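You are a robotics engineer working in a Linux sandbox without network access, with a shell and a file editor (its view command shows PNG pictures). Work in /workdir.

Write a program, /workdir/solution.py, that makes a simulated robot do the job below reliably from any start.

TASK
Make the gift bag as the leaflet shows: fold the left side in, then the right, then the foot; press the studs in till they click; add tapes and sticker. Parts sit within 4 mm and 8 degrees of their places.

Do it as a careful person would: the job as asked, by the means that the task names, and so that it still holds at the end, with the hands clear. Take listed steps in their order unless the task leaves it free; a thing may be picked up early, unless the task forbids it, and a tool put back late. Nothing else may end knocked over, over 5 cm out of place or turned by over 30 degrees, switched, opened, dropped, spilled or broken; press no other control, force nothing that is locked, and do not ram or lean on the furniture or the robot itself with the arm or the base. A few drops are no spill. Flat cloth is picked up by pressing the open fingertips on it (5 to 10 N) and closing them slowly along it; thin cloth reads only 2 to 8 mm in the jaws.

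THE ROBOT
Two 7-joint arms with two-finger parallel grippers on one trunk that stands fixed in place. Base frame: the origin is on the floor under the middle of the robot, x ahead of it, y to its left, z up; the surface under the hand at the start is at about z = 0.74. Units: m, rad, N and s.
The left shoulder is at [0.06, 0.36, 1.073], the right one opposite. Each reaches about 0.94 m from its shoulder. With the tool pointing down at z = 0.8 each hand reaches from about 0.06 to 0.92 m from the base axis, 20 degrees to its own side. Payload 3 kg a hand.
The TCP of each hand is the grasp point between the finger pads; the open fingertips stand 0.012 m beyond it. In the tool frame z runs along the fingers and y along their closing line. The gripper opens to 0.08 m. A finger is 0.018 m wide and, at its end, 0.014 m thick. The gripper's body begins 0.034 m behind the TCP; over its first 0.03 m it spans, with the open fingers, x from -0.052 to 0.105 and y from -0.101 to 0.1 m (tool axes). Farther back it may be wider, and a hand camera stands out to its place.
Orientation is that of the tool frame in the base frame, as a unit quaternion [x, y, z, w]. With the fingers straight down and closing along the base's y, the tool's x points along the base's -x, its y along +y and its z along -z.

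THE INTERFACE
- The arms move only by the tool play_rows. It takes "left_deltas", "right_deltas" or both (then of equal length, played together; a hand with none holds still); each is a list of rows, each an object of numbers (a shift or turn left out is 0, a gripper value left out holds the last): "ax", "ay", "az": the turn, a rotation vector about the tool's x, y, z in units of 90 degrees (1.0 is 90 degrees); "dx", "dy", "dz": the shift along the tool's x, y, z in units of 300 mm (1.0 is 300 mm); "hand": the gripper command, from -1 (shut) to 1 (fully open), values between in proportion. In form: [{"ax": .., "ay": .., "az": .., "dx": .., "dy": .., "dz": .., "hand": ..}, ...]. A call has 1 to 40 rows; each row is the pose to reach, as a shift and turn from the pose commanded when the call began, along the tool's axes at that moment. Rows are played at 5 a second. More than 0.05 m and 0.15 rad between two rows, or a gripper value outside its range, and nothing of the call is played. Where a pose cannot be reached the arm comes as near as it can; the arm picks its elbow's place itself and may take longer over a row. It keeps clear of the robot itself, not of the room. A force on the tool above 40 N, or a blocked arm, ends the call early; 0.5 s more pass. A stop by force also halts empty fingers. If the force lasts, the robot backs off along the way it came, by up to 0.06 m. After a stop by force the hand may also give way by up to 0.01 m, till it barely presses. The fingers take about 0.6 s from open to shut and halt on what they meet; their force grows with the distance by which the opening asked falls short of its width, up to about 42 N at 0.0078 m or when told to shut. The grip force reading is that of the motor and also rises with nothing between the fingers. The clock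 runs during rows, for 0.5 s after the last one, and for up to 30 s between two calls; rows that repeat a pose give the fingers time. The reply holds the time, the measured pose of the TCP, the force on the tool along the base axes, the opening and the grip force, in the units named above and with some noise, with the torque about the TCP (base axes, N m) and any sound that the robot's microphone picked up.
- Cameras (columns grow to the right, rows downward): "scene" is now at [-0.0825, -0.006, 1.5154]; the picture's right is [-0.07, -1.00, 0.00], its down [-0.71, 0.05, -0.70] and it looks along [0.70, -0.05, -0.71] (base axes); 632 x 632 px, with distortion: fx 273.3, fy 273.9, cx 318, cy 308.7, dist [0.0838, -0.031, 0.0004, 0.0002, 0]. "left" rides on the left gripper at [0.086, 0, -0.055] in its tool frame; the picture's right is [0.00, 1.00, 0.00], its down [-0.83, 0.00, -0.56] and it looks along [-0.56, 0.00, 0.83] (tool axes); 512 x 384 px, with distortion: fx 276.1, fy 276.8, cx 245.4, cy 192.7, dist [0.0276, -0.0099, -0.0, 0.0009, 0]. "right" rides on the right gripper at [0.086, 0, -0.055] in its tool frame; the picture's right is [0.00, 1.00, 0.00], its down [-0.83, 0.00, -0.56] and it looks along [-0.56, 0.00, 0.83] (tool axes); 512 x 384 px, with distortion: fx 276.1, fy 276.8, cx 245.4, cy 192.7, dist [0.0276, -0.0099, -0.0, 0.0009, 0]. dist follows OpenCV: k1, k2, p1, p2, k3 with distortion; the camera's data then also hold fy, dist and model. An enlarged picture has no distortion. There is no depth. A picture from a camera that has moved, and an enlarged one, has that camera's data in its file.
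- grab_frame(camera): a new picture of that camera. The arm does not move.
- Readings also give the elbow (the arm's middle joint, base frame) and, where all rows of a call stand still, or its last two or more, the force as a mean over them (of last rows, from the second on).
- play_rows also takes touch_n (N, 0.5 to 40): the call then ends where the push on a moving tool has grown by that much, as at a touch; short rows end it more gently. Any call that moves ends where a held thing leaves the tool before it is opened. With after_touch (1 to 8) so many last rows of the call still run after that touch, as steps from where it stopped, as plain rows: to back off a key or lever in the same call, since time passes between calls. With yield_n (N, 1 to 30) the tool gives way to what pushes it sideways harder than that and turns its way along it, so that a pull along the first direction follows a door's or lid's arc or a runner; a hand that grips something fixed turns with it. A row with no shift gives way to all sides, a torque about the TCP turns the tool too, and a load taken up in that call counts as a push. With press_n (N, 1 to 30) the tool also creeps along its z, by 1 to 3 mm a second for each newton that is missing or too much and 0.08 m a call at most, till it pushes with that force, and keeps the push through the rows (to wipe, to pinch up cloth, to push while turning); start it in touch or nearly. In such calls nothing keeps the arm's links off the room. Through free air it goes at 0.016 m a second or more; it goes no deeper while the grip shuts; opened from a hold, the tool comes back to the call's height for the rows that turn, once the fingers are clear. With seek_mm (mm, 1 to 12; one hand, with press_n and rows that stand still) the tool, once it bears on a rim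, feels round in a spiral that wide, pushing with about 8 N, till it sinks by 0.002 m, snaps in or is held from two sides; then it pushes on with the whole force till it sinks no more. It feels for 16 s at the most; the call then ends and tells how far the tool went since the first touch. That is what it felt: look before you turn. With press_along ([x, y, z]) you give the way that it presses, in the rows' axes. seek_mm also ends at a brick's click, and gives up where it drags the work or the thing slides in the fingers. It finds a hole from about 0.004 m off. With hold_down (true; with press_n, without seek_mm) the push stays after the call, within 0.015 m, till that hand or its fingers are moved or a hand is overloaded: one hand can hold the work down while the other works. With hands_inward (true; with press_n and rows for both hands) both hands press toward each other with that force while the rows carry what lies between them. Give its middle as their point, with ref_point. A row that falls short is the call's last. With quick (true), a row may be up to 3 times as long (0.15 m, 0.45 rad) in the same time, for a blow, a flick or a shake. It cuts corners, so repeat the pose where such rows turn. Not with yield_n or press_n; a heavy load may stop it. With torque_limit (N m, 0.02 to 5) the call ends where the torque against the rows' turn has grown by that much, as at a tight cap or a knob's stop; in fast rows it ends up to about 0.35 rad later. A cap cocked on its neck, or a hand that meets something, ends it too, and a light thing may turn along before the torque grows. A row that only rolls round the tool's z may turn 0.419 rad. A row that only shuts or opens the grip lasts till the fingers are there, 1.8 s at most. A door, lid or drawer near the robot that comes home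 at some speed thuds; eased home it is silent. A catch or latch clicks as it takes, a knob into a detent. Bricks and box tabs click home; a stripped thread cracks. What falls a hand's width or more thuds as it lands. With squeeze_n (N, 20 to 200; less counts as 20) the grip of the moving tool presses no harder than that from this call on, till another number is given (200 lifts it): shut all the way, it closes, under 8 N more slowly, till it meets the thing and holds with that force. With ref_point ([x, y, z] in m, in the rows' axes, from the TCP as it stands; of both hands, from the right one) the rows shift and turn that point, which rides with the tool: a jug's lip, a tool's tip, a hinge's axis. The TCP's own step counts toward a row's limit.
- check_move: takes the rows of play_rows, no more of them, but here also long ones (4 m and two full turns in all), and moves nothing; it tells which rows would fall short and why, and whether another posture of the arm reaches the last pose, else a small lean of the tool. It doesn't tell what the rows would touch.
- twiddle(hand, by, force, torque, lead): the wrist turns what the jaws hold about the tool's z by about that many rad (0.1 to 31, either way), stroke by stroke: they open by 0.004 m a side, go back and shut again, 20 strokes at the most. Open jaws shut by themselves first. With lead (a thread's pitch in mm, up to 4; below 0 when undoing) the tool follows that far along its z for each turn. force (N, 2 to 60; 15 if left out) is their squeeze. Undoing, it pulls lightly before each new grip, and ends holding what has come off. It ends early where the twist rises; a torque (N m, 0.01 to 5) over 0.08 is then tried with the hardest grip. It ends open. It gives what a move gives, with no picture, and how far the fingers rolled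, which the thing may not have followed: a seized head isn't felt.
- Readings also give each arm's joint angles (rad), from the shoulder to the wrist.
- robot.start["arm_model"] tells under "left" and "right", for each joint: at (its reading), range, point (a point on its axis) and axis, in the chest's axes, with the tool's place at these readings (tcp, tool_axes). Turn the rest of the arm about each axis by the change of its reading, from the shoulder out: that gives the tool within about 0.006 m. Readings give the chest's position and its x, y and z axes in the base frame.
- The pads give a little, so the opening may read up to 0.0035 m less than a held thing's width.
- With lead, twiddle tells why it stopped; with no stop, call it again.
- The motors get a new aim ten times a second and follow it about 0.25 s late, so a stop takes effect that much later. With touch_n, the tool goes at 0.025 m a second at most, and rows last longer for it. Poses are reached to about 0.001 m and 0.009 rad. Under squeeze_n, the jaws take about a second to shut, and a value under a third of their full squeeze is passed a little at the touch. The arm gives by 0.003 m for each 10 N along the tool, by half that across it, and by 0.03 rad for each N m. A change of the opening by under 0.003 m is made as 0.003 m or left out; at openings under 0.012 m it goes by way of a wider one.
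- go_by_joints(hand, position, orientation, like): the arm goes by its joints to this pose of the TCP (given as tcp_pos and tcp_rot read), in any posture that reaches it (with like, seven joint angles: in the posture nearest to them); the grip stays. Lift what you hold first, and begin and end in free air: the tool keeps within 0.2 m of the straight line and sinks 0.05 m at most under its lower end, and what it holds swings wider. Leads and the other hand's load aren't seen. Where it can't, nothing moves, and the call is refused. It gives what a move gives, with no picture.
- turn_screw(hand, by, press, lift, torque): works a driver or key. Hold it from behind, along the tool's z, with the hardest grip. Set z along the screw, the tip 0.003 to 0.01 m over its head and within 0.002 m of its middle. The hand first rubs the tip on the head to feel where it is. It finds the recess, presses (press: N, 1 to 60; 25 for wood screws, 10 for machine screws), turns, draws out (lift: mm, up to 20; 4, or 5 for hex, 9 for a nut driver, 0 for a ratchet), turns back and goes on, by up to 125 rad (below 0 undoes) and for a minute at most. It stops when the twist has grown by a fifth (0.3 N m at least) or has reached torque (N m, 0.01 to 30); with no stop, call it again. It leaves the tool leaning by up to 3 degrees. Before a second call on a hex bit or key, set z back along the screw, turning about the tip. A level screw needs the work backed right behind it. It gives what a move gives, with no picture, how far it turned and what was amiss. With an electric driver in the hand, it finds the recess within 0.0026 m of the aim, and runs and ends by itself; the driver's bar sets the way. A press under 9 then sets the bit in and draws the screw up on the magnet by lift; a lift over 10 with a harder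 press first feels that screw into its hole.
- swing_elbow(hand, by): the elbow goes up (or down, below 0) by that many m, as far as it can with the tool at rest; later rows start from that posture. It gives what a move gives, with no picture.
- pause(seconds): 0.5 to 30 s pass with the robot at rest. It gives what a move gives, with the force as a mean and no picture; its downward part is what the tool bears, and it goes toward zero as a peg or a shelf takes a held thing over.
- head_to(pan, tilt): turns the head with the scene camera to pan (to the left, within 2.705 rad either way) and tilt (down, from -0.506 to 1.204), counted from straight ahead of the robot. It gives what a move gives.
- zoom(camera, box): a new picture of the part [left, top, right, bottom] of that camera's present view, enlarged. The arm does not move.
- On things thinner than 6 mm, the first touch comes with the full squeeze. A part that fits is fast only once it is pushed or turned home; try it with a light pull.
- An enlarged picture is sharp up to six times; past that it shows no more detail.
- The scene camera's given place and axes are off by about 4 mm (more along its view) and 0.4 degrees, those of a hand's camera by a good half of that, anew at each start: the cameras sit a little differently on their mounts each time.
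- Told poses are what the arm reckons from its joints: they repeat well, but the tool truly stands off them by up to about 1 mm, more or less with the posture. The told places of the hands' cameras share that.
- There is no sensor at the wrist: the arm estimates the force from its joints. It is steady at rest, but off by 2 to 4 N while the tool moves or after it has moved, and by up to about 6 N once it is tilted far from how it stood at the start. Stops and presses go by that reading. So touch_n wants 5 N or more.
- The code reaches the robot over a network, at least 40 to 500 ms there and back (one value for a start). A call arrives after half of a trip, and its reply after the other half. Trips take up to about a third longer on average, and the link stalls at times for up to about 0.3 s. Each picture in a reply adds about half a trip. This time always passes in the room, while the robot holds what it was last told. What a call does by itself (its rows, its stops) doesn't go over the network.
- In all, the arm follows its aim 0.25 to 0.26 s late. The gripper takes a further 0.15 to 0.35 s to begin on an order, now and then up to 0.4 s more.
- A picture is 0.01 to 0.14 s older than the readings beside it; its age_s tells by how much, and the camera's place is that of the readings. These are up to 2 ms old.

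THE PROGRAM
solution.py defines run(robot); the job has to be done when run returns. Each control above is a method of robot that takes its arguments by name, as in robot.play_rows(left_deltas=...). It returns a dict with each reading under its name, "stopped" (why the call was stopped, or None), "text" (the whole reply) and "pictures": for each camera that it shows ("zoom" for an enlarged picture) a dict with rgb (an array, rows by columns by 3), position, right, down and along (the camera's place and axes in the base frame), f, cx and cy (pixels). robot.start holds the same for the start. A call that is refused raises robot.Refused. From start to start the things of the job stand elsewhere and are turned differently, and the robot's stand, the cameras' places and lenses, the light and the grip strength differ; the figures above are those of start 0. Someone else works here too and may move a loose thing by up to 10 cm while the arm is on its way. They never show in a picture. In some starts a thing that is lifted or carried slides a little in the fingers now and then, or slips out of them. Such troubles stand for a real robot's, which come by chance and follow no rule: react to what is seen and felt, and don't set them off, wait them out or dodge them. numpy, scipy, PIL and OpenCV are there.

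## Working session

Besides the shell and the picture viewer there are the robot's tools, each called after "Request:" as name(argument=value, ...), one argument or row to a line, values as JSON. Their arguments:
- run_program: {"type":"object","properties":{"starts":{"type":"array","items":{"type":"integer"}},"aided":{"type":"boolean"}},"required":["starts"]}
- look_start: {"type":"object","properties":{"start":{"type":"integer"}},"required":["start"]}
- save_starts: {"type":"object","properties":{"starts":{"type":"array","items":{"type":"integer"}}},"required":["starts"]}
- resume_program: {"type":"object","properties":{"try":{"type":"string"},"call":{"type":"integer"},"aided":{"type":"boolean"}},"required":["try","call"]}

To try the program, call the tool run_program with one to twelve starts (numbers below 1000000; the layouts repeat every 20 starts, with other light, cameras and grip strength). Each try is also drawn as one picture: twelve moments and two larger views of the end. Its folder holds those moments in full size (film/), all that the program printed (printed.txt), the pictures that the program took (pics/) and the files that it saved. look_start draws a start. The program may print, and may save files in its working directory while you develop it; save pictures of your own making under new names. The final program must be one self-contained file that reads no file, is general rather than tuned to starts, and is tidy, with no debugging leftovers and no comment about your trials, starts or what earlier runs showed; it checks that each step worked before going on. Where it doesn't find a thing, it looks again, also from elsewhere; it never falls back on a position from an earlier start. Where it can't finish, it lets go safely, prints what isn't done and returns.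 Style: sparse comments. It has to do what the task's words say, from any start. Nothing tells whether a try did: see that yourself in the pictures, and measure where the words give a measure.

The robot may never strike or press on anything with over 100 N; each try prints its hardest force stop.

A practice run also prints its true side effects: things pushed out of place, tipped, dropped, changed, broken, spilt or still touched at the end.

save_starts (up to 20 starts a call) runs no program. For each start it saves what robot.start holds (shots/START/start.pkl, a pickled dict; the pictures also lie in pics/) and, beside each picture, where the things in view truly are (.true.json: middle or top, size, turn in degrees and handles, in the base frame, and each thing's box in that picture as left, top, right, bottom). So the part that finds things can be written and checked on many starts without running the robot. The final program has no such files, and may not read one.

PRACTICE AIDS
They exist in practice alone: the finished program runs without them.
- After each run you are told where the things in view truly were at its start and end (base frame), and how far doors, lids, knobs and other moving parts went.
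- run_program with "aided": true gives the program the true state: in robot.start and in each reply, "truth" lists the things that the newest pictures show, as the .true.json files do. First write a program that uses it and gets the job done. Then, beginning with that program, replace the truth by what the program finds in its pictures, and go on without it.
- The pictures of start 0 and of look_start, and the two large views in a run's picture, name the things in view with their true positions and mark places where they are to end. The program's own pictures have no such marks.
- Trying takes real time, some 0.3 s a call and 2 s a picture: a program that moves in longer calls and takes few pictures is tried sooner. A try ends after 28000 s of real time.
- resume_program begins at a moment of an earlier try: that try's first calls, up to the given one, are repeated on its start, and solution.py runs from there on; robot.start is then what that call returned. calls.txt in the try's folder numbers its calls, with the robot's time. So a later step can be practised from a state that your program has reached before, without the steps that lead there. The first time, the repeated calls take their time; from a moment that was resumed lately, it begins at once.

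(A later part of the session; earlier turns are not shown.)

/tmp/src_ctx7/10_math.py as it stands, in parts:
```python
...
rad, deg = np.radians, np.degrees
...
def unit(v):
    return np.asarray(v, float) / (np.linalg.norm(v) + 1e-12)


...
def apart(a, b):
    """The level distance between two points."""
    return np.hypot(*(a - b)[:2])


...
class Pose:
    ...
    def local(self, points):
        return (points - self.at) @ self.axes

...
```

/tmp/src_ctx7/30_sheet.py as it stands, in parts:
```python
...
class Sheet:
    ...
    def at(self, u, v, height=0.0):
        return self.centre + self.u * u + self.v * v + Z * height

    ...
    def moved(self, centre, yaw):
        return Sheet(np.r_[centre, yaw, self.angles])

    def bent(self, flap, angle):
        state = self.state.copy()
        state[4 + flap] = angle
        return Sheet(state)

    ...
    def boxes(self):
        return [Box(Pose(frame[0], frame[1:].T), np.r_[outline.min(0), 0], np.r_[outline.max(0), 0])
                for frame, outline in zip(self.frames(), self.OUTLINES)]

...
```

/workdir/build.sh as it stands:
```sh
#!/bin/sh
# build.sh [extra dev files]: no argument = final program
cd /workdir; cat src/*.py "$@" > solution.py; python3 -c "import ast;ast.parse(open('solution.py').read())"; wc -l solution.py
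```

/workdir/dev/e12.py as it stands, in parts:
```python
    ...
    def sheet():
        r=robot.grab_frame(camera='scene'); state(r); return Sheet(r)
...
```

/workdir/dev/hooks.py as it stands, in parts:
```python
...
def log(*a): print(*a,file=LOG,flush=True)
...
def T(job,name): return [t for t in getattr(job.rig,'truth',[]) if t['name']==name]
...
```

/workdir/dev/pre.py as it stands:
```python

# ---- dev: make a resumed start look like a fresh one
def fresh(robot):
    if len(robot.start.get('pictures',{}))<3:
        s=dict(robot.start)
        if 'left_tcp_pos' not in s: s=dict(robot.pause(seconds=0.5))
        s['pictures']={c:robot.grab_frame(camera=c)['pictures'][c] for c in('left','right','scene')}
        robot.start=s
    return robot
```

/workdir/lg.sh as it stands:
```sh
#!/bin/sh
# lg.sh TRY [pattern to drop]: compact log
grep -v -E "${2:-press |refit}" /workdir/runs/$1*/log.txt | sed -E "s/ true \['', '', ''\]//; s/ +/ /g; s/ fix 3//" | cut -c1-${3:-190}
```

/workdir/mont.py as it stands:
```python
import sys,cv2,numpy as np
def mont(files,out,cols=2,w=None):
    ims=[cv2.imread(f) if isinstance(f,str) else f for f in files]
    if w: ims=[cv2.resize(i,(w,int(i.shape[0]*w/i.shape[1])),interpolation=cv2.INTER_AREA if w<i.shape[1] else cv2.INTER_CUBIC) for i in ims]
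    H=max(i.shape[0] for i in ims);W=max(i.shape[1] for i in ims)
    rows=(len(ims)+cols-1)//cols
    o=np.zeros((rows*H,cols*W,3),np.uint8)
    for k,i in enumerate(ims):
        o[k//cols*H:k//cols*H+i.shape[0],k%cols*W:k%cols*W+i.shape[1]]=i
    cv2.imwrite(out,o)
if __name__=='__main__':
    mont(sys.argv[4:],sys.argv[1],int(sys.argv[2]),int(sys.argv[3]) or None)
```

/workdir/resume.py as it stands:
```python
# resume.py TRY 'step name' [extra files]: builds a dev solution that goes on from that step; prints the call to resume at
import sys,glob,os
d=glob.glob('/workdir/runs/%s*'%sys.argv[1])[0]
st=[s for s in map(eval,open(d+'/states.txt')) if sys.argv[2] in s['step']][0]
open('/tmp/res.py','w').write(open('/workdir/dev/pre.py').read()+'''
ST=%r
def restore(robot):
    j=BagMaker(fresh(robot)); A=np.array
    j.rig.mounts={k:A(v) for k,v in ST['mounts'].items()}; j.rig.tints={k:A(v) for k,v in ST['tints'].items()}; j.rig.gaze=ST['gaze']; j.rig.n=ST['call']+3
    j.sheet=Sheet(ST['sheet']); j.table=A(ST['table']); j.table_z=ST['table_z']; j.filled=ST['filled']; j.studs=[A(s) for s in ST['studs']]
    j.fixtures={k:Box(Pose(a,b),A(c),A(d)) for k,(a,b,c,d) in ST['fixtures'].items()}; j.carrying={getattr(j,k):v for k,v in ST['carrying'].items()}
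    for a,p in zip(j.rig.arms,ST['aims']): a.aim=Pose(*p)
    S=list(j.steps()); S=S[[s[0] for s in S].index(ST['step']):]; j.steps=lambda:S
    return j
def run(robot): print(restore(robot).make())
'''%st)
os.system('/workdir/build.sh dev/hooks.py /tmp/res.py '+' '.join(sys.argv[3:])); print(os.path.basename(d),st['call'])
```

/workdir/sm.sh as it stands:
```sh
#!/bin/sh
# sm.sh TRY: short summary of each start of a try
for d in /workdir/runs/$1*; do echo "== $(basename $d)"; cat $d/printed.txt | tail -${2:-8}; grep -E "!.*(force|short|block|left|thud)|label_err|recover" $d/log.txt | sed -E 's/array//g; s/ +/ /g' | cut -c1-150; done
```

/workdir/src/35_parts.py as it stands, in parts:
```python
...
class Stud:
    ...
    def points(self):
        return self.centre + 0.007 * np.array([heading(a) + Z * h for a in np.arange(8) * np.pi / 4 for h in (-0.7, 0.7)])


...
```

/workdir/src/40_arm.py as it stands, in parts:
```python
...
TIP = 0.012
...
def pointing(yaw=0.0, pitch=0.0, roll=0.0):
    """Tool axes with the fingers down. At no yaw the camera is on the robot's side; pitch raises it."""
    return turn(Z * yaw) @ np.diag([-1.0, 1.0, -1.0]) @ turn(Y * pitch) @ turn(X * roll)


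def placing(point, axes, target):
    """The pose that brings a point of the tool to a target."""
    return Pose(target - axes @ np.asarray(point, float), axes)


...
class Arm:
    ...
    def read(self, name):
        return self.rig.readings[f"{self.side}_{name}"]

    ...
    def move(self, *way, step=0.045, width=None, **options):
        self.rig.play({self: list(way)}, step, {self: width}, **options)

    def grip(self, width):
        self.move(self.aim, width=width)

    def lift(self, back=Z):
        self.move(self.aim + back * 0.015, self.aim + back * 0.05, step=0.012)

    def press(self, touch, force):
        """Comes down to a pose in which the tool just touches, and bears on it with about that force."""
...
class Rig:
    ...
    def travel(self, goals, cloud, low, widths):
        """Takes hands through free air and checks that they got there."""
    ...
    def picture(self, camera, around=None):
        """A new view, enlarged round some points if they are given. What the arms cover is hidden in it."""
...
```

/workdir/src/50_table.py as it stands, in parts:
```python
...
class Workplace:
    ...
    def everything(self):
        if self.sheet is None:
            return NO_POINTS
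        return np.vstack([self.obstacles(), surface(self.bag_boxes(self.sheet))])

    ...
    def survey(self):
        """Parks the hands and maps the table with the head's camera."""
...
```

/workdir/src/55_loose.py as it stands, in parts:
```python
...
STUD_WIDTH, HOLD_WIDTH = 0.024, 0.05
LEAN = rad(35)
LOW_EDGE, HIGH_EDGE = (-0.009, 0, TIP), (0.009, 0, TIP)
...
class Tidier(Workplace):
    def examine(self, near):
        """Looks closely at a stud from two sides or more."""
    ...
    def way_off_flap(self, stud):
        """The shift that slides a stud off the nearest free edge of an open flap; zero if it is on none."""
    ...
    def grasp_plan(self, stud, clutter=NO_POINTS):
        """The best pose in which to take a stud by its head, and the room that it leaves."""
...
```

Request:
run_program(
  starts=[71,72,74,77,79,68],
  aided=true,
)

```text
start 71: the program ran to its end; ended at 590 s after 317 calls; force stops 0; side effects: none; picture: runs/082_start71/film.png
truly, at the start (base frame, m): printed sheet middle [0.466, -0.095, 0.74], turned -102.0 degrees; white tape strip middle [0.346, -0.388, 0.785], turned -84.0 degrees; white tape strip middle [0.405, -0.382, 0.785], turned -84.0 degrees; purple sticker middle [0.47, -0.373, 0.786], turned -84.0 degrees; gold press stud middle [0.594, 0.294, 0.747], turned 116.0 degrees; gold press stud middle [0.583, 0.213, 0.747], turned 18.0 degrees; gold press stud middle [0.345, 0.103, 0.747], turned 116.0 degrees; leaflet middle [0.72, 0.022, 0.873], turned -90.0 degrees; printed sheet right flap middle [0.442, -0.217, 0.756], turned to 19.5 degrees (shut 180.0, open 0.0); tape strip holder middle [0.412, -0.401, 0.762], turned -84.0 degrees; printed sheet left flap middle [0.492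, 0.025, 0.756], turned to 19.5 degrees (shut 180.0, open 0.0); stud holder middle [0.468, 0.24, 0.748], turned -90.0 degrees; printed sheet foot flap middle [0.341, -0.069, 0.751], turned to 32.0 degrees (shut 180.0, open 0.0)
truly, at the end (base frame, m): printed sheet middle [0.498, -0.032, 0.74], turned -90.0 degrees; white tape strip middle [0.577, -0.031, 0.744], turned -90.0 degrees; white tape strip middle [0.462, -0.032, 0.744], turned -91.0 degrees; purple sticker middle [0.521, -0.031, 0.744], turned -90.0 degrees; gold press stud middle [0.408, -0.086, 0.749], turned 116.0 degrees; gold press stud middle [0.409, 0.024, 0.749], turned 18.0 degrees; gold press stud middle [0.409, -0.031, 0.749], turned 115.0 degrees; tape strip holder middle [0.412, -0.4, 0.762], turned -84.0 degrees; stud holder middle [0.468, 0.24, 0.748], turned -90.0 degrees
truly, parts that move: printed sheet right flap turns from 180 (shut) to 0 (open) degrees: 19.5 at the start, 19.2 to 180.3 on the way, 179.7 at the end; printed sheet left flap turns from 180 (shut) to 0 (open) degrees: 19.5 at the start, 19.3 to 180.3 on the way, 179.6 at the end; printed sheet foot flap turns from 180 (shut) to 0 (open) degrees: 32 at the start, 32 to 180.3 on the way, 179.6 at the end
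The gift bag is made.

start 72: the program ran to its end; ended at 620 s after 337 calls; force stops 0; side effects: none; picture: runs/082_start72/film.png
truly, at the start (base frame, m): printed sheet middle [0.516, -0.017, 0.74], turned -78.0 degrees; white tape strip middle [0.398, -0.411, 0.785], turned -58.0 degrees; white tape strip middle [0.449, -0.38, 0.785], turned -58.0 degrees; purple sticker middle [0.503, -0.343, 0.786], turned -58.0 degrees; gold press stud middle [0.422, 0.158, 0.747], turned -130.0 degrees; gold press stud middle [0.583, -0.006, 0.748], turned 17.0 degrees; gold press stud middle [0.47, 0.283, 0.747], turned -74.0 degrees; stud holder middle [0.518, 0.24, 0.748], turned -90.0 degrees; printed sheet left flap middle [0.492, 0.104, 0.756], turned to 19.7 degrees (shut 180.0, open 0.0); tape strip holder middle [0.464, -0.394, 0.762], turned -58.0 degrees; printed sheet right flap middle [0.543, -0.138, 0.756], turned to 19.7 degrees (shut 180.0, open 0.0); leaflet middle [0.783, 0.004, 0.873], turned -89.0 degrees; printed sheet foot flap middle [0.391, -0.044, 0.751], turned to 32.0 degrees (shut 180.0, open 0.0)
truly, at the end (base frame, m): printed sheet middle [0.527, 0.021, 0.74], turned -87.0 degrees; white tape strip middle [0.607, 0.026, 0.744], turned -87.0 degrees; white tape strip middle [0.492, 0.019, 0.744], turned -87.0 degrees; purple sticker middle [0.551, 0.014, 0.744], turned -86.0 degrees; gold press stud middle [0.439, 0.016, 0.749], turned -127.0 degrees; gold press stud middle [0.442, -0.039, 0.749], turned 21.0 degrees; gold press stud middle [0.436, 0.071, 0.749], turned -138.0 degrees; tape strip holder middle [0.464, -0.393, 0.762], turned -58.0 degrees; stud holder middle [0.518, 0.24, 0.748], turned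 -90.0 degrees
truly, parts that move: printed sheet left flap turns from 180 (shut) to 0 (open) degrees: 19.7 at the start, 19.1 to 180.3 on the way, 179.6 at the end; printed sheet right flap turns from 180 (shut) to 0 (open) degrees: 19.7 at the start, 19.4 to 180.3 on the way, 179.7 at the end; printed sheet foot flap turns from 180 (shut) to 0 (open) degrees: 32 at the start, 32 to 180.3 on the way, 179.6 at the end
Not done: the sticker lies 8 mm and 0 degrees off

start 74: the program ran to its end; ended at 165 s after 117 calls; force stops 0; side effects: none; picture: runs/082_start74/film.png
truly, at the start (base frame, m): printed sheet middle [0.635, 0.012, 0.74], turned -91.0 degrees; white tape strip middle [0.553, -0.303, 0.785], turned -95.0 degrees; white tape strip middle [0.613, -0.309, 0.785], turned -95.0 degrees; purple sticker middle [0.678, -0.313, 0.786], turned -95.0 degrees; gold press stud middle [0.735, 0.142, 0.763], turned 159.0 degrees; gold press stud middle [0.528, 0.274, 0.747], turned -71.0 degrees; gold press stud middle [0.581, 0.278, 0.747], turned 110.0 degrees; tape strip holder middle [0.616, -0.329, 0.762], turned -95.0 degrees; stud holder middle [0.668, 0.29, 0.748], turned -90.0 degrees; printed sheet left flap middle [0.638, 0.136, 0.756], turned to 19.6 degrees (shut 180.0, open 0.0); printed sheet right flap middle [0.634, -0.112, 0.756], turned to 19.7 degrees (shut 180.0, open 0.0); printed sheet foot flap middle [0.507, 0.014, 0.751], turned to 32.0 degrees (shut 180.0, open 0.0); leaflet middle [0.925, -0.012, 0.873], turned -92.0 degrees
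truly, at the end (base frame, m): printed sheet middle [0.61, 0.461, 0.74], turned 178.0 degrees; white tape strip middle [0.553, -0.303, 0.785], turned -95.0 degrees; white tape strip middle [0.613, -0.309, 0.785], turned -95.0 degrees; purple sticker middle [0.678, -0.313, 0.786], turned -95.0 degrees; gold press stud middle [0.741, 0.358, 0.751], turned 66.0 degrees; gold press stud middle [0.528, 0.274, 0.747], turned -71.0 degrees; gold press stud middle [0.581, 0.278, 0.747], turned 110.0 degrees; printed sheet right flap middle [0.486, 0.464, 0.757], turned to 20.5 degrees (shut 180.0, open 0.0); printed sheet foot flap middle [0.615, 0.589, 0.751], turned to 32.0 degrees (shut 180.0, open 0.0); tape strip holder middle [0.616, -0.329, 0.762], turned -95.0 degrees
truly, parts that move: printed sheet left flap turns from 180 (shut) to 0 (open) degrees: 19.6 at the start, 3.1 to 19.6 on the way, 7.7 at the end; printed sheet right flap turns from 180 (shut) to 0 (open) degrees: 19.7 at the start, 19.6 to 24.5 on the way, 20.5 at the end; printed sheet foot flap turns from 180 (shut) to 0 (open) degrees: 32 at the start, 32 to 32 on the way, 32 at the end
folding the left side: the sheet isn't to be seen
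folding the left side: the sheet isn't to be seen
folding the left side: the sheet isn't to be seen
folding the left side: the sheet isn't to be seen
folding the left side: the sheet isn't to be seen
folding the left side: the sheet isn't to be seen
Not done: folding the left side; folding the right side; folding the foot; setting stud 1; setting stud 2; setting stud 3; taking the first tape; laying the first tape; smoothing the first tape; taking the second tape; laying the second tape; smoothing the second tape; taking the sticker; laying the sticker; smoothing the sticker

start 77: the program ran to its end; ended at 612 s after 341 calls; force stops 0; side effects: none; picture: runs/082_start77/film.png
truly, at the start (base frame, m): printed sheet middle [0.399, -0.142, 0.74], turned 76.0 degrees; white tape strip middle [0.467, -0.402, 0.785], turned -104.0 degrees; white tape strip middle [0.525, -0.416, 0.785], turned -104.0 degrees; purple sticker middle [0.589, -0.43, 0.786], turned -104.0 degrees; gold press stud middle [0.512, 0.173, 0.747], turned -85.0 degrees; printed sheet left flap middle [0.369, -0.262, 0.756], turned to 19.5 degrees (shut 180.0, open 0.0); printed sheet foot flap middle [0.524, -0.172, 0.751], turned to 32.0 degrees (shut 180.0, open 0.0); tape strip holder middle [0.525, -0.437, 0.762], turned -104.0 degrees; leaflet middle [0.665, -0.028, 0.873], turned -88.0 degrees; printed sheet right flap middle [0.427, -0.021, 0.756], turned to 19.5 degrees (shut 180.0, open 0.0); stud holder middle [0.418, 0.19, 0.748], turned -90.0 degrees
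truly, at the end (base frame, m): printed sheet middle [0.384, -0.033, 0.74], turned -87.0 degrees; white tape strip middle [0.349, -0.035, 0.744], turned -87.0 degrees; white tape strip middle [0.464, -0.03, 0.744], turned -87.0 degrees; purple sticker middle [0.404, -0.032, 0.744], turned -86.0 degrees; gold press stud middle [0.295, -0.037, 0.749], turned -83.0 degrees; gold press stud middle [0.292, 0.018, 0.749], turned 169.0 degrees; gold press stud middle [0.297, -0.092, 0.749], turned 5.0 degrees; tape strip holder middle [0.525, -0.437, 0.762], turned -104.0 degrees; box lid middle [0.58, 0.82, 0.897], turned -90.0 degrees
truly, parts that move: printed sheet left flap turns from 180 (shut) to 0 (open) degrees: 19.5 at the start, 18 to 180.3 on the way, 179.6 at the end; printed sheet foot flap turns from 180 (shut) to 0 (open) degrees: 32 at the start, 32 to 180.3 on the way, 179.6 at the end; printed sheet right flap turns from 180 (shut) to 0 (open) degrees: 19.5 at the start, 18.7 to 180.3 on the way, 179.7 at the end
Not done: the sticker lies 4 mm and 2 degrees off

start 79: the program ran to its end; ended at 780 s after 471 calls; force stops 0; side effects: none; picture: runs/082_start79/film.png
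truly, at the start (base frame, m): printed sheet middle [0.522, -0.186, 0.74], turned -81.0 degrees; white tape strip middle [0.537, -0.45, 0.785], turned -66.0 degrees; white tape strip middle [0.592, -0.425, 0.785], turned -66.0 degrees; purple sticker middle [0.65, -0.396, 0.786], turned -66.0 degrees; gold press stud middle [0.521, -0.114, 0.748], turned -52.0 degrees; gold press stud middle [0.579, 0.007, 0.747], turned 65.0 degrees; tape strip holder middle [0.605, -0.441, 0.762], turned -66.0 degrees; printed sheet left flap middle [0.503, -0.064, 0.756], turned to 19.6 degrees (shut 180.0, open 0.0); stud holder middle [0.518, 0.19, 0.748], turned -90.0 degrees; printed sheet right flap middle [0.543, -0.308, 0.756], turned to 19.6 degrees (shut 180.0, open 0.0); printed sheet foot flap middle [0.396, -0.207, 0.751], turned to 32.0 degrees (shut 180.0, open 0.0)
truly, at the end (base frame, m): printed sheet middle [0.484, -0.061, 0.74], turned -89.0 degrees; white tape strip middle [0.564, -0.06, 0.744], turned -90.0 degrees; white tape strip middle [0.448, -0.061, 0.744], turned -89.0 degrees; purple sticker middle [0.506, -0.06, 0.744], turned -89.0 degrees; gold press stud middle [0.394, -0.007, 0.749], turned -138.0 degrees; gold press stud middle [0.395, -0.062, 0.749], turned -43.0 degrees; gold press stud middle [0.396, -0.117, 0.749], turned 149.0 degrees; tape strip holder middle [0.605, -0.441, 0.762], turned -65.0 degrees
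truly, parts that move: printed sheet left flap turns from 180 (shut) to 0 (open) degrees: 19.6 at the start, 17.4 to 180.3 on the way, 179.6 at the end; printed sheet right flap turns from 180 (shut) to 0 (open) degrees: 19.6 at the start, 19.6 to 180.3 on the way, 179.7 at the end; printed sheet foot flap turns from 180 (shut) to 0 (open) degrees: 32 at the start, 32 to 180.3 on the way, 179.6 at the end
folding the right side: the stud has gone
The gift bag is made.

start 68: the program ran to its end; ended at 742 s after 460 calls; force stops 0; side effects: none; picture: runs/082_start68/film.png
truly, at the start (base frame, m): printed sheet middle [0.715, 0.027, 0.74], turned 85.0 degrees; white tape strip middle [0.631, -0.319, 0.785], turned -129.0 degrees; white tape strip middle [0.678, -0.357, 0.785], turned -129.0 degrees; purple sticker middle [0.73, -0.396, 0.786], turned -129.0 degrees; gold press stud middle [0.767, 0.328, 0.747], turned -34.0 degrees; gold press stud middle [0.831, 0.284, 0.747], turned 145.0 degrees; gold press stud middle [0.837, 0.244, 0.747], turned 92.0 degrees; printed sheet left flap middle [0.703, -0.096, 0.756], turned to 19.5 degrees (shut 180.0, open 0.0); tape strip holder middle [0.669, -0.376, 0.762], turned -129.0 degrees; stud holder middle [0.718, 0.24, 0.748], turned -90.0 degrees; printed sheet right flap middle [0.725, 0.15, 0.756], turned to 19.5 degrees (shut 180.0, open 0.0); printed sheet foot flap middle [0.843, 0.016, 0.751], turned to 32.0 degrees (shut 180.0, open 0.0)
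truly, at the end (base frame, m): printed sheet middle [0.628, -0.029, 0.74], turned -91.0 degrees; white tape strip middle [0.708, -0.03, 0.744], turned -91.0 degrees; white tape strip middle [0.592, -0.027, 0.744], turned -91.0 degrees; purple sticker middle [0.65, -0.031, 0.744], turned -91.0 degrees; gold press stud middle [0.54, 0.028, 0.749], turned -36.0 degrees; gold press stud middle [0.538, -0.082, 0.749], turned 145.0 degrees; gold press stud middle [0.539, -0.027, 0.749], turned 83.0 degrees; tape strip holder middle [0.669, -0.376, 0.762], turned -128.0 degrees
truly, parts that move: printed sheet left flap turns from 180 (shut) to 0 (open) degrees: 19.5 at the start, 18.2 to 180.3 on the way, 179.6 at the end; printed sheet right flap turns from 180 (shut) to 0 (open) degrees: 19.5 at the start, 18.2 to 180.3 on the way, 179.7 at the end; printed sheet foot flap turns from 180 (shut) to 0 (open) degrees: 32 at the start, 32 to 180.3 on the way, 179.6 at the end
taking the second tape: the second tape stayed on the holder
The gift bag is made.
```

```bash
cd /workdir; ./sm.sh 082
```

```text
== 082_start68
taking the second tape: the second tape stayed on the holder
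The gift bag is made.
 343 544 label_error seen [ -1. -36.5] 1.4 true [(([ -1.8, -35.1, 5. ]), 1.0)]
 370 604 >recover 
 411 657 label_error seen [-0.5 80. ] 1.4 true [(([-0.4, 80. , 4. ]), 0.0)]
 455 725 label_error seen [ 1. 22.] 0.0 true [(([ 1.6, 22. , 4. ]), 0.0)]
 458 737 >recover 
== 082_start71
The gift bag is made.
 232 416 label_error seen [ 1.5 -36. ] 1.4 true [(([ 1.6, -35. , 4. ]), 0.0)]
 271 492 label_error seen [-1. 80.] 1.4 true [(([-1., 80., 4.]), 0.0)]
 312 571 label_error seen [-0.5 23.5] 0.0 true [(([ 0., 24., 4.]), 0.0)]
 315 584 >recover 
== 082_start72
Not done: the sticker lies 8 mm and 0 degrees off
 246 443 label_error seen [ 1. -36.] 0.0 true [(([ 0.8, -35. , 4. ]), 0.0)]
 288 521 label_error seen [-0.5 79.5] 2.9 true [(([-1.2, 79.1, 5. ]), 0.0)]
 331 600 label_error seen [ 8. 23.1] 0.0 true [(([ 8.2, 22.6, 4. ]), 1.0)]
 334 613 >recover 
== 082_start74
folding the left side: the sheet isn't to be seen
folding the left side: the sheet isn't to be seen
folding the left side: the sheet isn't to be seen
folding the left side: the sheet isn't to be seen
folding the left side: the sheet isn't to be seen
folding the left side: the sheet isn't to be seen
Not done: folding the left side; folding the right side; folding the foot; setting stud 1; setting stud 2; setting stud 3; taking the first tape; laying the first tape; smoothing the first tape; taking the second tape; laying the second tape; smoothing the second tape; taking the sticker; laying the sticker; smoothing the sticker
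 57 106 >recover 
 69 118 >recover 
 81 129 >recover 
 93 141 >recover 
 105 152 >recover 
 117 164 >recover 
== 082_start77
Not done: the sticker lies 4 mm and 2 degrees off
 245 445 label_error seen [ 0.5 -35. ] 0.0 true [(([ 0.2, -35.1, 5. ]), 0.0)]
 290 520 label_error seen [ 1.5 79.4] 1.4 true [(([ 1.2, 80. , 6. ]), 0.0)]
 336 593 label_error seen [-0.7 19. ] 1.7 true [(([-1. , 19.1, 4. ]), 1.0)]
 339 606 >recover 
== 082_start79
folding the right side: the stud has gone
The gift bag is made.
 101 175 >recover 
 381 631 label_error seen [ -0.5 -36. ] 2.9 true [(([ -0.3, -36. , 7. ]), 0.0)]
 425 696 label_error seen [ 1.5 80.4] 1.4 true [(([ 0.8, 81. , 4. ]), 0.0)]
 465 760 label_error seen [-1. 22.] 0.0 true [(([-0.6, 22. , 4. ]), 0.0)]
 468 772 >recover 
```

```bash
cd /workdir && for s in 72 77 68 71 79; do echo "== $s"; grep -E "landing|^ST|peel" runs/082_start$s/log.txt | sed -E 's/ +/ /g; s/\. / /g; s/\.\]/]/g; s/\[ /[/g' | cut -c1-230 | tail -$([ $s = 72 -o $s = 77 ] && echo 7 || echo 0); done; ./lg.sh 082_start74 "refit|free_shift" | head -16
```

```text
== 72
 272 498 landing_miss 3 [0.6 0 ] bag[-1 -1 -1] [12 -0 25] -1/44 | 
ST p5 bag[0 -1 -1] [7 -0 18] 0/16 | gap bag[-9 0 -1] [7 -1 17] 0/9 | pres bag[-10 1 -1] [9 -0 13] 0/0 | open bag[-8 3 -1] [-1 -1 4] 0/0 | up bag[-9 1 -1] [-1 -1 5] 0/0 | 
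 303 562 peel w 0.0000
 310 574 landing_miss 2 [1 0.6] bag[-1 -1 -2] [13 2 25] 0/53 | 
 313 576 landing_miss 3 [-0.3 1.6] bag[-1 -1 -2] [11 2 22] 0/46 | 
 316 578 landing_miss 3 [-0.1 0.1] bag[-1 -1 -2] [11 1 22] 0/44 | 
ST p5 bag[0 -1 -2] [8 -0 17] 0/19 | gap bag[-1 -1 -2] [3 -0 16] 0/32 | pres bag[-1 1 -2] [5 -0 14] 0/10 | open bag[-1 1 -2] [8 -0 4] 1/0 | up bag[-1 1 -2] [8 -0 4] 1/0 | 
== 77
ST p5 bag[1 -1 -1] [8 -0 16] 0/12 | gap bag[-9 -2 -2] [9 -0 16] 0/7 | pres bag[-11 3 -2] [11 1 15] 0/6 | open bag[-10 3 -2] [1 0 5] 0/0 | up bag[-11 3 -2] [1 0 6] 0/0 | 
 305 558 peel w 0.0008
 311 567 landing_miss 2 [2.4 8.1] bag[0 -1 -2] [13 3 26] 14/50 | 
 314 569 landing_miss 3 [-0.4 6.5] bag[0 -1 -2] [9 3 25] 10/45 | 
 317 572 landing_miss 3 [-0.5 -0.9] bag[0 -1 -2] [9 -4 24] 10/46 | 
 320 573 landing_miss 3 [0.6 -0.5] bag[0 -1 -2] [10 -3 24] 9/45 | 
ST p5 bag[-1 -1 -2] [7 -4 18] 3/28 | gap bag[-3 -1 -2] [3 -4 17] 4/37 | pres bag[-1 4 -2] [5 -3 14] 1/15 | open bag[1 5 -2] [-0 -4 7] 1/11 | up bag[1 4 -2] [-1 -4 4] 1/0 | 
== 68
== 71
== 79
 0 0 >attempt finding the sheet
 5 5 survey S(0.635 0.020 -91) err [-0.2 8.2 0. ] 0.4 ang [19. 20. 32.] studs [[581, 286], [526, 281], [751, 153]]
 19 35 calibrate S(0.634 0.012 -91) err [-1.1 0.4 -0. ] 0.1 ang [20. 20. 32.] true ['19.6', '19.7', '32.0'] mounts {'left': [-0.81, -2.57, 3.68, -2.2, -2.39, -0.63], 'right': [1.84, -0.31, 1
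 19 35 >attempt folding the left side
 22 41 survey S(0.634 0.012 -91) err [-1.4 0.4 -0. ] 0.1 ang [20. 20. 32.] studs [[582, 278], [527, 273], [750, 145]]
 22 41 >fold 0
 26 52 examine at [734.5 141.8 764.2] tilt 18 az -93 err [-0.5 0.5 -0.7] true tilt 19
 26 52 grasp_plan yaw 87 pitch 0 at [-4. 0. 8.] room 0.0030
 34 69 press right want 14 load 15.8 depth 6.2 sunk 0.2
 40 79 pick w 0.0122
 46 95 set_aside [740. 360. 749.3] pitch 18
 57 106 >recover 
 69 118 >recover 
 81 129 >recover 
 93 141 >recover 
 105 152 >recover 
```

View /workdir/runs/082_start74/film.png

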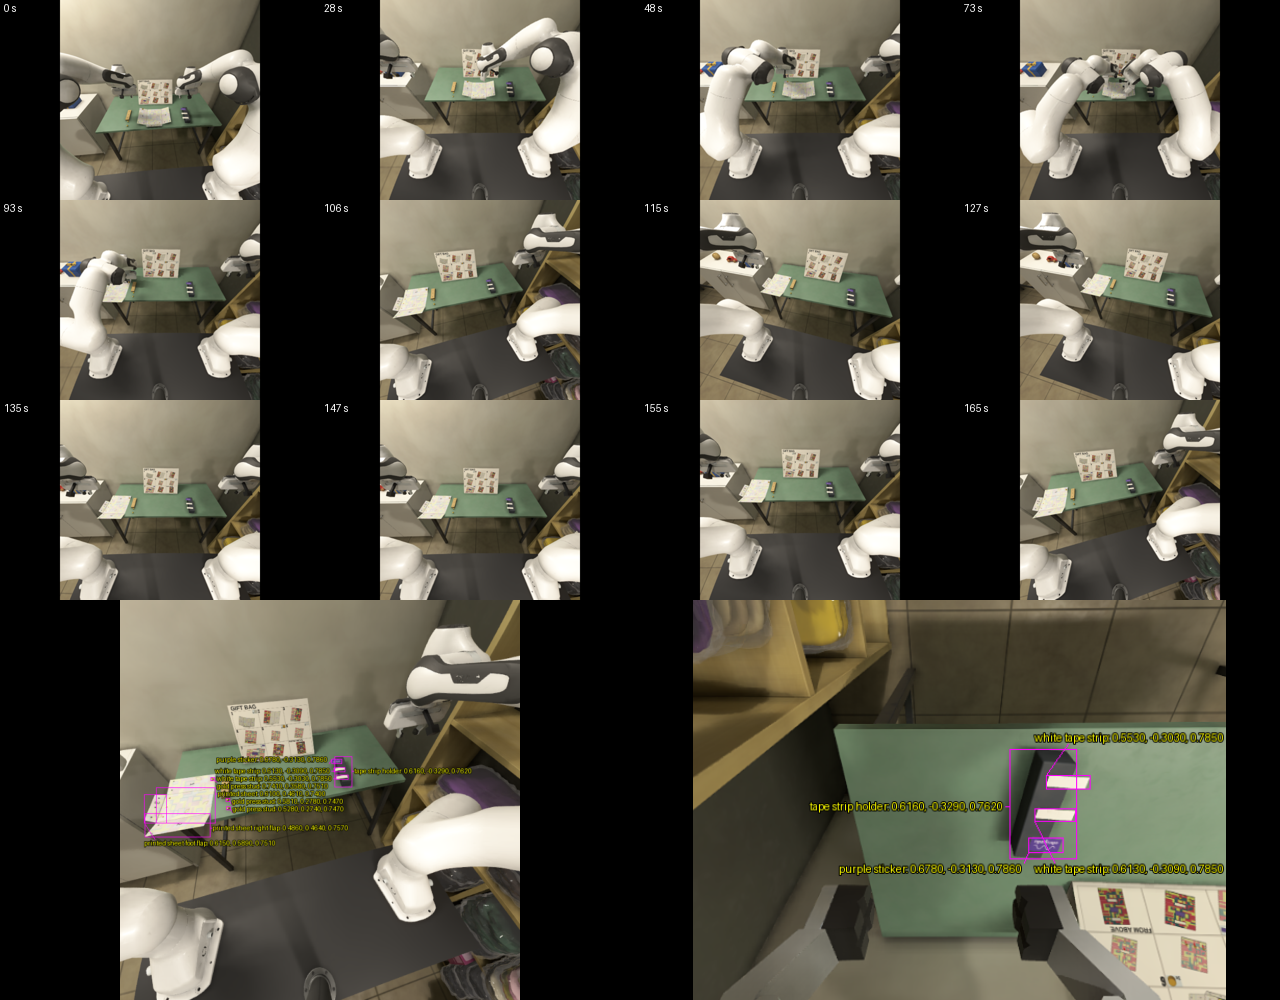

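```bash
cd /workdir && ls runs/082_start74/pics | grep png | head -30 | tr '\n' ' '; sed -n 22,46p runs/082_start74/calls.txt | cut -c1-150
```

```text
000_left.png 000_right.png 000_scene.png 003_scene.png 004_zoom.png 005_zoom.png 006_zoom.png 009_left.png 011_left.png 014_left.png 018_right.png 020_right.png 023_right.png 026_zoom.png 027_zoom.png 030_zoom.png 032_zoom.png 035_left.png 062_zoom.png 064_scene.png 065_zoom.png 067_scene.png 068_zoom.png 070_scene.png 071_zoom.png 073_scene.png 074_zoom.png 076_scene.png 077_zoom.png 079_scene.png 22 43.2 s zoom
23 47.9 s play_rows
24 48.3 s zoom
25 51.8 s play_rows
26 52.1 s zoom
27 58.1 s play_rows
28 58.4 s grab_frame
29 63.1 s play_rows
30 64.5 s play_rows
31 66.2 s play_rows
32 67.2 s play_rows
33 68.3 s play_rows
34 69.3 s play_rows
35 70.5 s play_rows
36 72.0 s play_rows
37 73.5 s play_rows
38 75.5 s play_rows
39 77.3 s play_rows
40 79.2 s play_rows
41 83.8 s play_rows
42 87.7 s play_rows
43 89.2 s play_rows
44 90.8 s play_rows
45 92.9 s play_rows
46 94.7 s play_rows
```

```bash
cd /workdir && python3 mont.py /tmp/a.png 3 500 runs/082_start74/pics/030_zoom.png runs/082_start74/pics/032_zoom.png runs/082_start74/pics/035_left.png
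```

```text
(no output)
```

View /tmp/a.png

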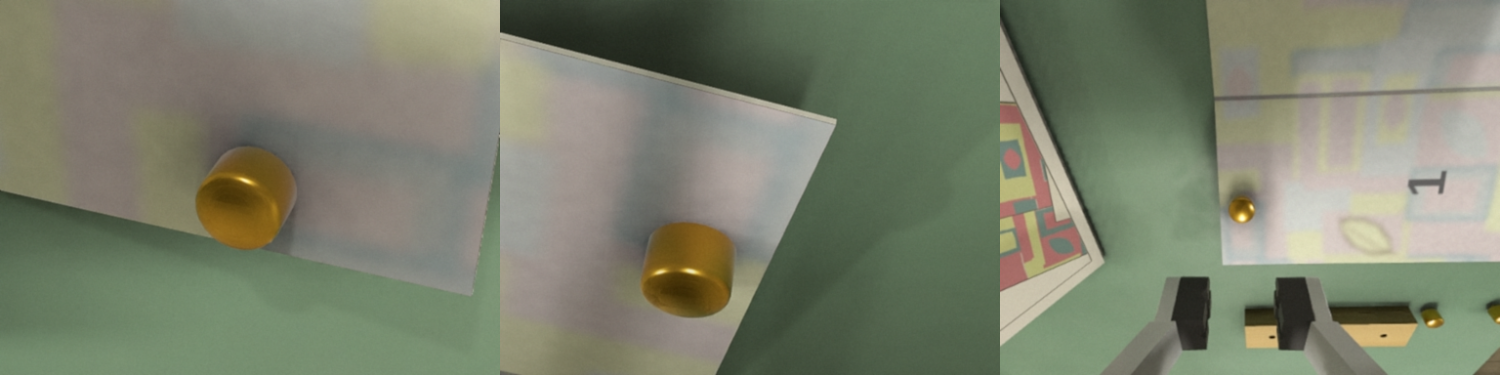

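```bash
cd /workdir && cat > /tmp/x.py <<'EOF'
def tr(j,tag):
    j.rig.picture('left'); t=T(j,'printed sheet'); q=T(j,'gold press stud'); f=T(j,'printed sheet left flap')
    q=min(q,key=lambda q:apart(np.array(q['centre']),j.left.pose.at)) if q else None
    s=j.sheet.moved(np.array(t[0]['centre']),rad(t[0]['yaw'])) if t else j.sheet
    log(tag,'L',j.left.read('contact_force'),np.round(j.left.read('wrist_torque'),2).tolist(),'R',j.right.read('contact_force'),'sheet',(s.centre-j.sheet.centre)*1e3,t and t[0]['yaw'],'stud',q and (s.local(np.array(q['centre']))*1e3,q['tilt']),f and f[0].get('now'),'w %.4f'%j.left.width)
def run(robot):
    j=restore(robot); j.survey(); arm=j.left
    stud=j.examine(min(j.studs,key=lambda p:apart(p,j.sheet.centre)))
    pose,room=j.grasp_plan(stud); off=j.way_off_flap(stud); back=-pose.axes[:,2]
    hold = placing(LOW_EDGE, pointing(-np.pi / 2, LEAN), j.sheet.centre - Y * 0.055)
    j.travel(arm, pose + back * 0.055, STUD_WIDTH, 0.06)
    j.rig.travel({j.right: hold + Z * 0.03}, j.everything(), j.table_z + 0.1, {j.right: HOLD_WIDTH})
    j.right.press(hold,26.0)
    arm.move(pose+back*0.015,step=0.02); arm.move(pose,step=0.006); tr(j,'at'); arm.grip(0.0); tr(j,'grip')
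    try:
        for k in range(1,10):
            arm.move(pose+unit(off)*0.003*k,step=0.003); tr(j,'s%d'%k)
    except Trouble as t: log(t)
    arm.grip(STUD_WIDTH); tr(j,'open'); arm.lift(); j.right.lift()
EOF
python3 resume.py 082_start74 'left side' /tmp/x.py
```

```text
1744 solution.py
082_start74 19
```

Request:
resume_program(
  try="082_start74",
  call=19,
  aided=true,
)

```text
start 74: the program ran to its end; ended at 99 s after 46 calls; force stops 0; side effects: none; picture: runs/083_start74/film.png
truly, at the start (base frame, m): printed sheet middle [0.635, 0.012, 0.74], turned -91.0 degrees; white tape strip middle [0.553, -0.303, 0.785], turned -95.0 degrees; white tape strip middle [0.613, -0.309, 0.785], turned -95.0 degrees; purple sticker middle [0.678, -0.313, 0.786], turned -95.0 degrees; gold press stud middle [0.735, 0.142, 0.763], turned 159.0 degrees; gold press stud middle [0.528, 0.274, 0.747], turned -71.0 degrees; gold press stud middle [0.581, 0.278, 0.747], turned 110.0 degrees; tape strip holder middle [0.616, -0.329, 0.762], turned -95.0 degrees; stud holder middle [0.668, 0.29, 0.748], turned -90.0 degrees; printed sheet left flap middle [0.638, 0.136, 0.756], turned to 19.6 degrees (shut 180.0, open 0.0); printed sheet right flap middle [0.634, -0.112, 0.756], turned to 19.7 degrees (shut 180.0, open 0.0); printed sheet foot flap middle [0.507, 0.014, 0.751], turned to 32.0 degrees (shut 180.0, open 0.0); leaflet middle [0.925, -0.012, 0.873], turned -92.0 degrees
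truly, at the end (base frame, m): printed sheet middle [0.641, 0.01, 0.74], turned -95.0 degrees; white tape strip middle [0.553, -0.303, 0.785], turned -95.0 degrees; white tape strip middle [0.613, -0.309, 0.785], turned -95.0 degrees; purple sticker middle [0.678, -0.313, 0.786], turned -95.0 degrees; gold press stud middle [0.751, 0.134, 0.76], turned 155.0 degrees; printed sheet right flap middle [0.632, -0.113, 0.756], turned to 19.6 degrees (shut 180.0, open 0.0); printed sheet left flap middle [0.654, 0.134, 0.753], turned to 16.3 degrees (shut 180.0, open 0.0); printed sheet foot flap middle [0.514, 0.022, 0.751], turned to 32.0 degrees (shut 180.0, open 0.0); stud holder middle [0.668, 0.29, 0.748], turned -90.0 degrees; leaflet middle [0.925, -0.012, 0.873], turned -92.0 degrees; tape strip holder middle [0.616, -0.329, 0.762], turned -95.0 degrees
truly, parts that move: printed sheet left flap turns from 180 (shut) to 0 (open) degrees: 19.6 at the start, 15.4 to 19.6 on the way, 16.3 at the end; printed sheet right flap turns from 180 (shut) to 0 (open) degrees: 19.7 at the start, 19.6 to 19.7 on the way, 19.6 at the end; printed sheet foot flap turns from 180 (shut) to 0 (open) degrees: 32 at the start, 32 to 32 on the way, 32 at the end
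```

```bash
cd /workdir && ./lg.sh 083 "refit|free_shift" 220 | sed 's/array//g'
```

```text
 25 42 survey S(0.634 0.012 -91) err [-1.4 0.4 -0. ] 0.1 ang [20. 20. 32.] studs [[582, 278], [527, 273], [750, 145]]
 29 53 examine at [734.4 142. 764.4] tilt 19 az -96 err [-0.5 0.7 -0.5] true tilt 19
 29 53 grasp_plan yaw 84 pitch 0 at [-4. -0. 8.] room 0.0012
 38 73 press right want 26 load 28.5 depth 12.6 sunk 0.4
at L [1.6, 0.5, 0.7] [0.02, 0.2, -0.01] R [-4.4, -2.2, 28.3] sheet [ 2.4 -0.4 -1. ] -91.0 stud (([-132.7, 97.7, 22. ]), 19) 19.1 w 0.0236
grip L [4.2, 0.4, 0.6] [0.01, 0.18, -0.06] R [-3.5, -1.7, 27.8] sheet [ 2.4 -0.4 -1. ] -91.0 stud (([-132.7, 96.7, 22. ]), 19) 19.3 w 0.0119
s1 L [-1.6, 0.8, 0.7] [0.02, 0.17, -0.06] R [-2.7, -1.5, 27.5] sheet [ 2.4 -0.4 -1. ] -91.0 stud (([-132.7, 97.7, 22. ]), 19) 19.3 w 0.0119
s2 L [-4.2, 0.3, 0.9] [-0.02, 0.25, -0.08] R [0.1, -0.8, 26.9] sheet [ 4.4 -0.4 -1. ] -91.0 stud (([-131.7, 97.7, 22. ]), 18) 18.8 w 0.0119
s3 L [-5.7, -0.2, 1.7] [-0.1, 0.29, -0.12] R [1.8, -0.6, 25.7] sheet [ 5.4 -0.4 -1. ] -92.0 stud (([-133.5, 97.4, 21. ]), 18) 18.2 w 0.0119
s4 L [-6.8, -0.5, 1.5] [-0.17, 0.33, -0.13] R [4.4, 0.5, 24.5] sheet [ 6.4 -0.4 -1. ] -92.0 stud (([-132.5, 98.4, 21. ]), 17) 17.7 w 0.0119
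s5 L [-6.7, -1.6, 0.8] [-0.21, 0.33, -0.12] R [6.1, 1.2, 23.9] sheet [ 7.4 -0.4 -1. ] -93.0 stud (([-133.3, 97.2, 20. ]), 17) 17.2 w 0.0119
s6 L [-7.9, -3.8, 0.4] [-0.25, 0.32, -0.16] R [7.9, 2.1, 23.5] sheet [ 9.4 -0.4 -1. ] -93.0 stud (([-132.3, 98.2, 20. ]), 16) 17.0 w 0.0119
s7 L [-8.2, -5.2, 0.2] [-0.28, 0.38, -0.13] R [9.3, 3.4, 22.8] sheet [10.4 -0.4 -1. ] -94.0 stud (([-133.2, 98. , 20. ]), 16) 16.4 w 0.0117
s8 L [-8.0, -5.8, 0.8] [-0.26, 0.37, -0.21] R [10.5, 4.3, 22.1] sheet [11.4 0.6 -1. ] -95.0 stud (([-133. , 97.8, 19. ]), 15) 15.6 w 0.0117
s9 L [-9.6, -6.6, 1.0] [-0.29, 0.39, -0.21] R [10.9, 4.9, 22.2] sheet [12.4 0.6 -1. ] -95.0 stud (([-132.1, 98.9, 19. ]), 15) 15.4 w 0.0117
open L [1.8, 1.1, 1.1] [-0.17, 0.36, -0.19] R [8.1, 3.7, 23.4] sheet [11.4 -0.4 -1. ] -95.0 stud (([-133.1, 98.8, 19. ]), 15) 15.5 w 0.0240
```

```bash
cd /workdir && cat > /tmp/x.py <<'EOF'
def tr(j,tag):
    j.rig.picture('left'); t=T(j,'printed sheet'); q=T(j,'gold press stud'); f=T(j,'printed sheet left flap')
    q=min(q,key=lambda q:apart(np.array(q['centre']),j.left.pose.at)) if q else None
    s=j.sheet.moved(np.array(t[0]['centre']),rad(t[0]['yaw'])) if t else j.sheet
    log(tag,'L',j.left.read('contact_force'),'tip %.1f'%((j.left.pose.at[2]-TIP-j.table_z)*1e3),'sheet',(s.centre-j.sheet.centre)*1e3,t and t[0]['yaw'],'stud',q and (s.local(np.array(q['centre']))*1e3,q['tilt']),f and f[0].get('now'),'w %.4f'%j.left.width)
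def run(robot):
    j=restore(robot); j.survey(); arm=j.left
    stud=j.examine(min(j.studs,key=lambda p:apart(p,j.sheet.centre)))
    spot=j.sheet.boxes()[0].pose.local(stud.centre); flat=j.sheet.bent(0,0.0).points(0,spot[:2]); log(spot*1e3)
    touch=placing(Z*TIP,pointing(j.sheet.yaw+np.pi/2),flat)
    j.travel(arm, touch+Z*0.07, 0.032, 0.06)
    arm.move(touch+Z*0.03); arm.move(touch+Z*0.008,step=0.004); tr(j,'near')
    try:
        for k in range(12):
            arm.move(touch+Z*(0.004-0.0015*k),step=0.002); tr(j,'s%d'%k)
            if arm.load>32: break
    except Trouble as t: log(t)
    arm.move(touch+Z*0.001,step=0.003); tr(j,'ease')
    arm.move(touch+Z*0.006,step=0.002); tr(j,'up6')
    arm.move(touch+Z*0.04,step=0.003); tr(j,'up'); arm.lift(); tr(j,'end')
EOF
python3 resume.py 082_start74 'left side' /tmp/x.py
```

```text
1745 solution.py
082_start74 19
```

Request:
resume_program(
  try="082_start74",
  call=19,
  aided=true,
)

```text
start 74: the program ran to its end; ended at 91 s after 46 calls; force stops 0; side effects: none; picture: runs/084_start74/film.png
truly, at the start (base frame, m): printed sheet middle [0.635, 0.012, 0.74], turned -91.0 degrees; white tape strip middle [0.553, -0.303, 0.785], turned -95.0 degrees; white tape strip middle [0.613, -0.309, 0.785], turned -95.0 degrees; purple sticker middle [0.678, -0.313, 0.786], turned -95.0 degrees; gold press stud middle [0.735, 0.142, 0.763], turned 159.0 degrees; gold press stud middle [0.528, 0.274, 0.747], turned -71.0 degrees; gold press stud middle [0.581, 0.278, 0.747], turned 110.0 degrees; tape strip holder middle [0.616, -0.329, 0.762], turned -95.0 degrees; stud holder middle [0.668, 0.29, 0.748], turned -90.0 degrees; printed sheet left flap middle [0.638, 0.136,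 0.756], turned to 19.6 degrees (shut 180.0, open 0.0); printed sheet right flap middle [0.634, -0.112, 0.756], turned to 19.7 degrees (shut 180.0, open 0.0); printed sheet foot flap middle [0.507, 0.014, 0.751], turned to 32.0 degrees (shut 180.0, open 0.0); leaflet middle [0.925, -0.012, 0.873], turned -92.0 degrees
truly, at the end (base frame, m): printed sheet middle [0.635, 0.014, 0.74], turned -91.0 degrees; white tape strip middle [0.553, -0.303, 0.785], turned -95.0 degrees; white tape strip middle [0.613, -0.309, 0.785], turned -95.0 degrees; purple sticker middle [0.678, -0.313, 0.786], turned -95.0 degrees; gold press stud middle [0.735, 0.146, 0.759], turned 158.0 degrees; printed sheet left flap middle [0.638, 0.138, 0.753], turned to 15.6 degrees (shut 180.0, open 0.0); stud holder middle [0.668, 0.29, 0.748], turned -90.0 degrees; leaflet middle [0.925, -0.012, 0.873], turned -92.0 degrees; printed sheet foot flap middle [0.508, 0.015, 0.751], turned to 32.0 degrees (shut 180.0, open 0.0); printed sheet right flap middle [0.635, -0.11, 0.756], turned to 19.6 degrees (shut 180.0, open 0.0); tape strip holder middle [0.616, -0.329, 0.762], turned -95.0 degrees
truly, parts that move: printed sheet left flap turns from 180 (shut) to 0 (open) degrees: 19.6 at the start, 12.1 to 19.6 on the way, 15.6 at the end; printed sheet right flap turns from 180 (shut) to 0 (open) degrees: 19.7 at the start, 19.6 to 19.7 on the way, 19.6 at the end; printed sheet foot flap turns from 180 (shut) to 0 (open) degrees: 32 at the start, 32 to 32 on the way, 32 at the end
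```

```bash
cd /workdir && ./lg.sh 084 "refit|free_shift" 220 | sed 's/array//g'
```

```text
 25 42 survey S(0.634 0.012 -91) err [-1.5 0.4 -0. ] 0.1 ang [20. 20. 32.] studs [[582, 278], [527, 273], [750, 145]]
 29 53 examine at [734.4 142. 764.5] tilt 19 az -93 err [-0.6 0.7 -0.4] true tilt 19
[ 56. -98.8 4.9]
near L [0.4, -1.1, 1.3] tip 9.1 sheet [1.5 0.6 9. ] -91.0 stud (([-134.7, 97.7, -1. ]), 5) 12.5 w 0.0316
s0 L [0.1, -1.6, 1.7] tip 5.7 sheet [ 1.5 0.6 13. ] -91.0 stud (([-134.7, 97.7, -7. ]), 3) 12.6 w 0.0316
s1 L [0.4, -1.5, 2.0] tip 3.7 sheet [ 1.5 1.6 19. ] -91.0 stud (([-134.7, 97.7, -13. ]), 1) 12.6 w 0.0316
s2 L [0.7, -1.4, 2.5] tip 3.5 sheet [ 1.5 1.6 19. ] -91.0 stud (([-134.7, 97.7, -13. ]), 1) 12.6 w 0.0316
s3 L [0.0, -1.2, 6.3] tip 3.2 sheet [ 1.5 1.6 19. ] -91.0 stud (([-133.7, 97.7, -13. ]), 1) 12.6 w 0.0316
s4 L [0.6, -1.1, 8.1] tip 3.3 sheet [ 1.5 1.6 19. ] -91.0 stud (([-133.7, 98.7, -14. ]), 1) 12.6 w 0.0316
s5 L [0.3, -0.9, 9.6] tip 3.2 sheet [ 2.5 0.6 19. ] -91.0 stud (([-134.7, 97.7, -14. ]), 1) 12.6 w 0.0316
s6 L [-0.8, -1.5, 12.8] tip 2.8 sheet [ 2.5 1.6 19. ] -91.0 stud (([-133.7, 98.7, -14. ]), 1) 12.6 w 0.0316
s7 L [-0.1, -0.5, 14.5] tip 3.2 sheet [ 3.5 0.6 19. ] -91.0 stud (([-134.7, 97.7, -14. ]), 1) 12.6 w 0.0316
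s8 L [0.6, -1.5, 17.8] tip 3.1 sheet [ 3.5 0.6 19. ] -91.0 stud (([-134.7, 97.7, -14. ]), 1) 12.6 w 0.0316
s9 L [0.3, -1.4, 19.2] tip 3.0 sheet [ 3.5 1.6 19. ] -91.0 stud (([-133.7, 97.7, -14. ]), 1) 12.6 w 0.0316
s10 L [-1.5, -1.0, 23.5] tip 2.9 sheet [ 4.5 1.6 19. ] -91.0 stud (([-133.7, 97.7, -14. ]), 1) 12.6 w 0.0316
s11 L [-2.3, -0.5, 24.7] tip 2.7 sheet [ 4.5 0.6 19. ] -91.0 stud (([-134.7, 98.7, -14. ]), 1) 12.6 w 0.0316
ease L [0.6, -1.2, 3.5] tip 3.4 sheet [ 1.5 1.6 19. ] -91.0 stud (([-134.7, 97.7, -13. ]), 1) 12.6 w 0.0316
up6 L [0.2, -1.7, 1.0] tip 7.2 sheet [ 1.5 0.6 10. ] -91.0 stud (([-134.7, 96.7, -3. ]), 4) 12.1 w 0.0316
up L [-0.2, 0.3, 0.0] tip 41.2 sheet [ 1.5 1.6 -1. ] -91.0 stud (([-133.7, 97.7, 19. ]), 15) 15.6 w 0.0316
end L [0.5, 1.2, -0.3] tip 91.1 sheet [ 1.5 1.6 -1. ] -91.0 stud (([-133.7, 97.7, 19. ]), 15) 15.6 w 0.0316
```

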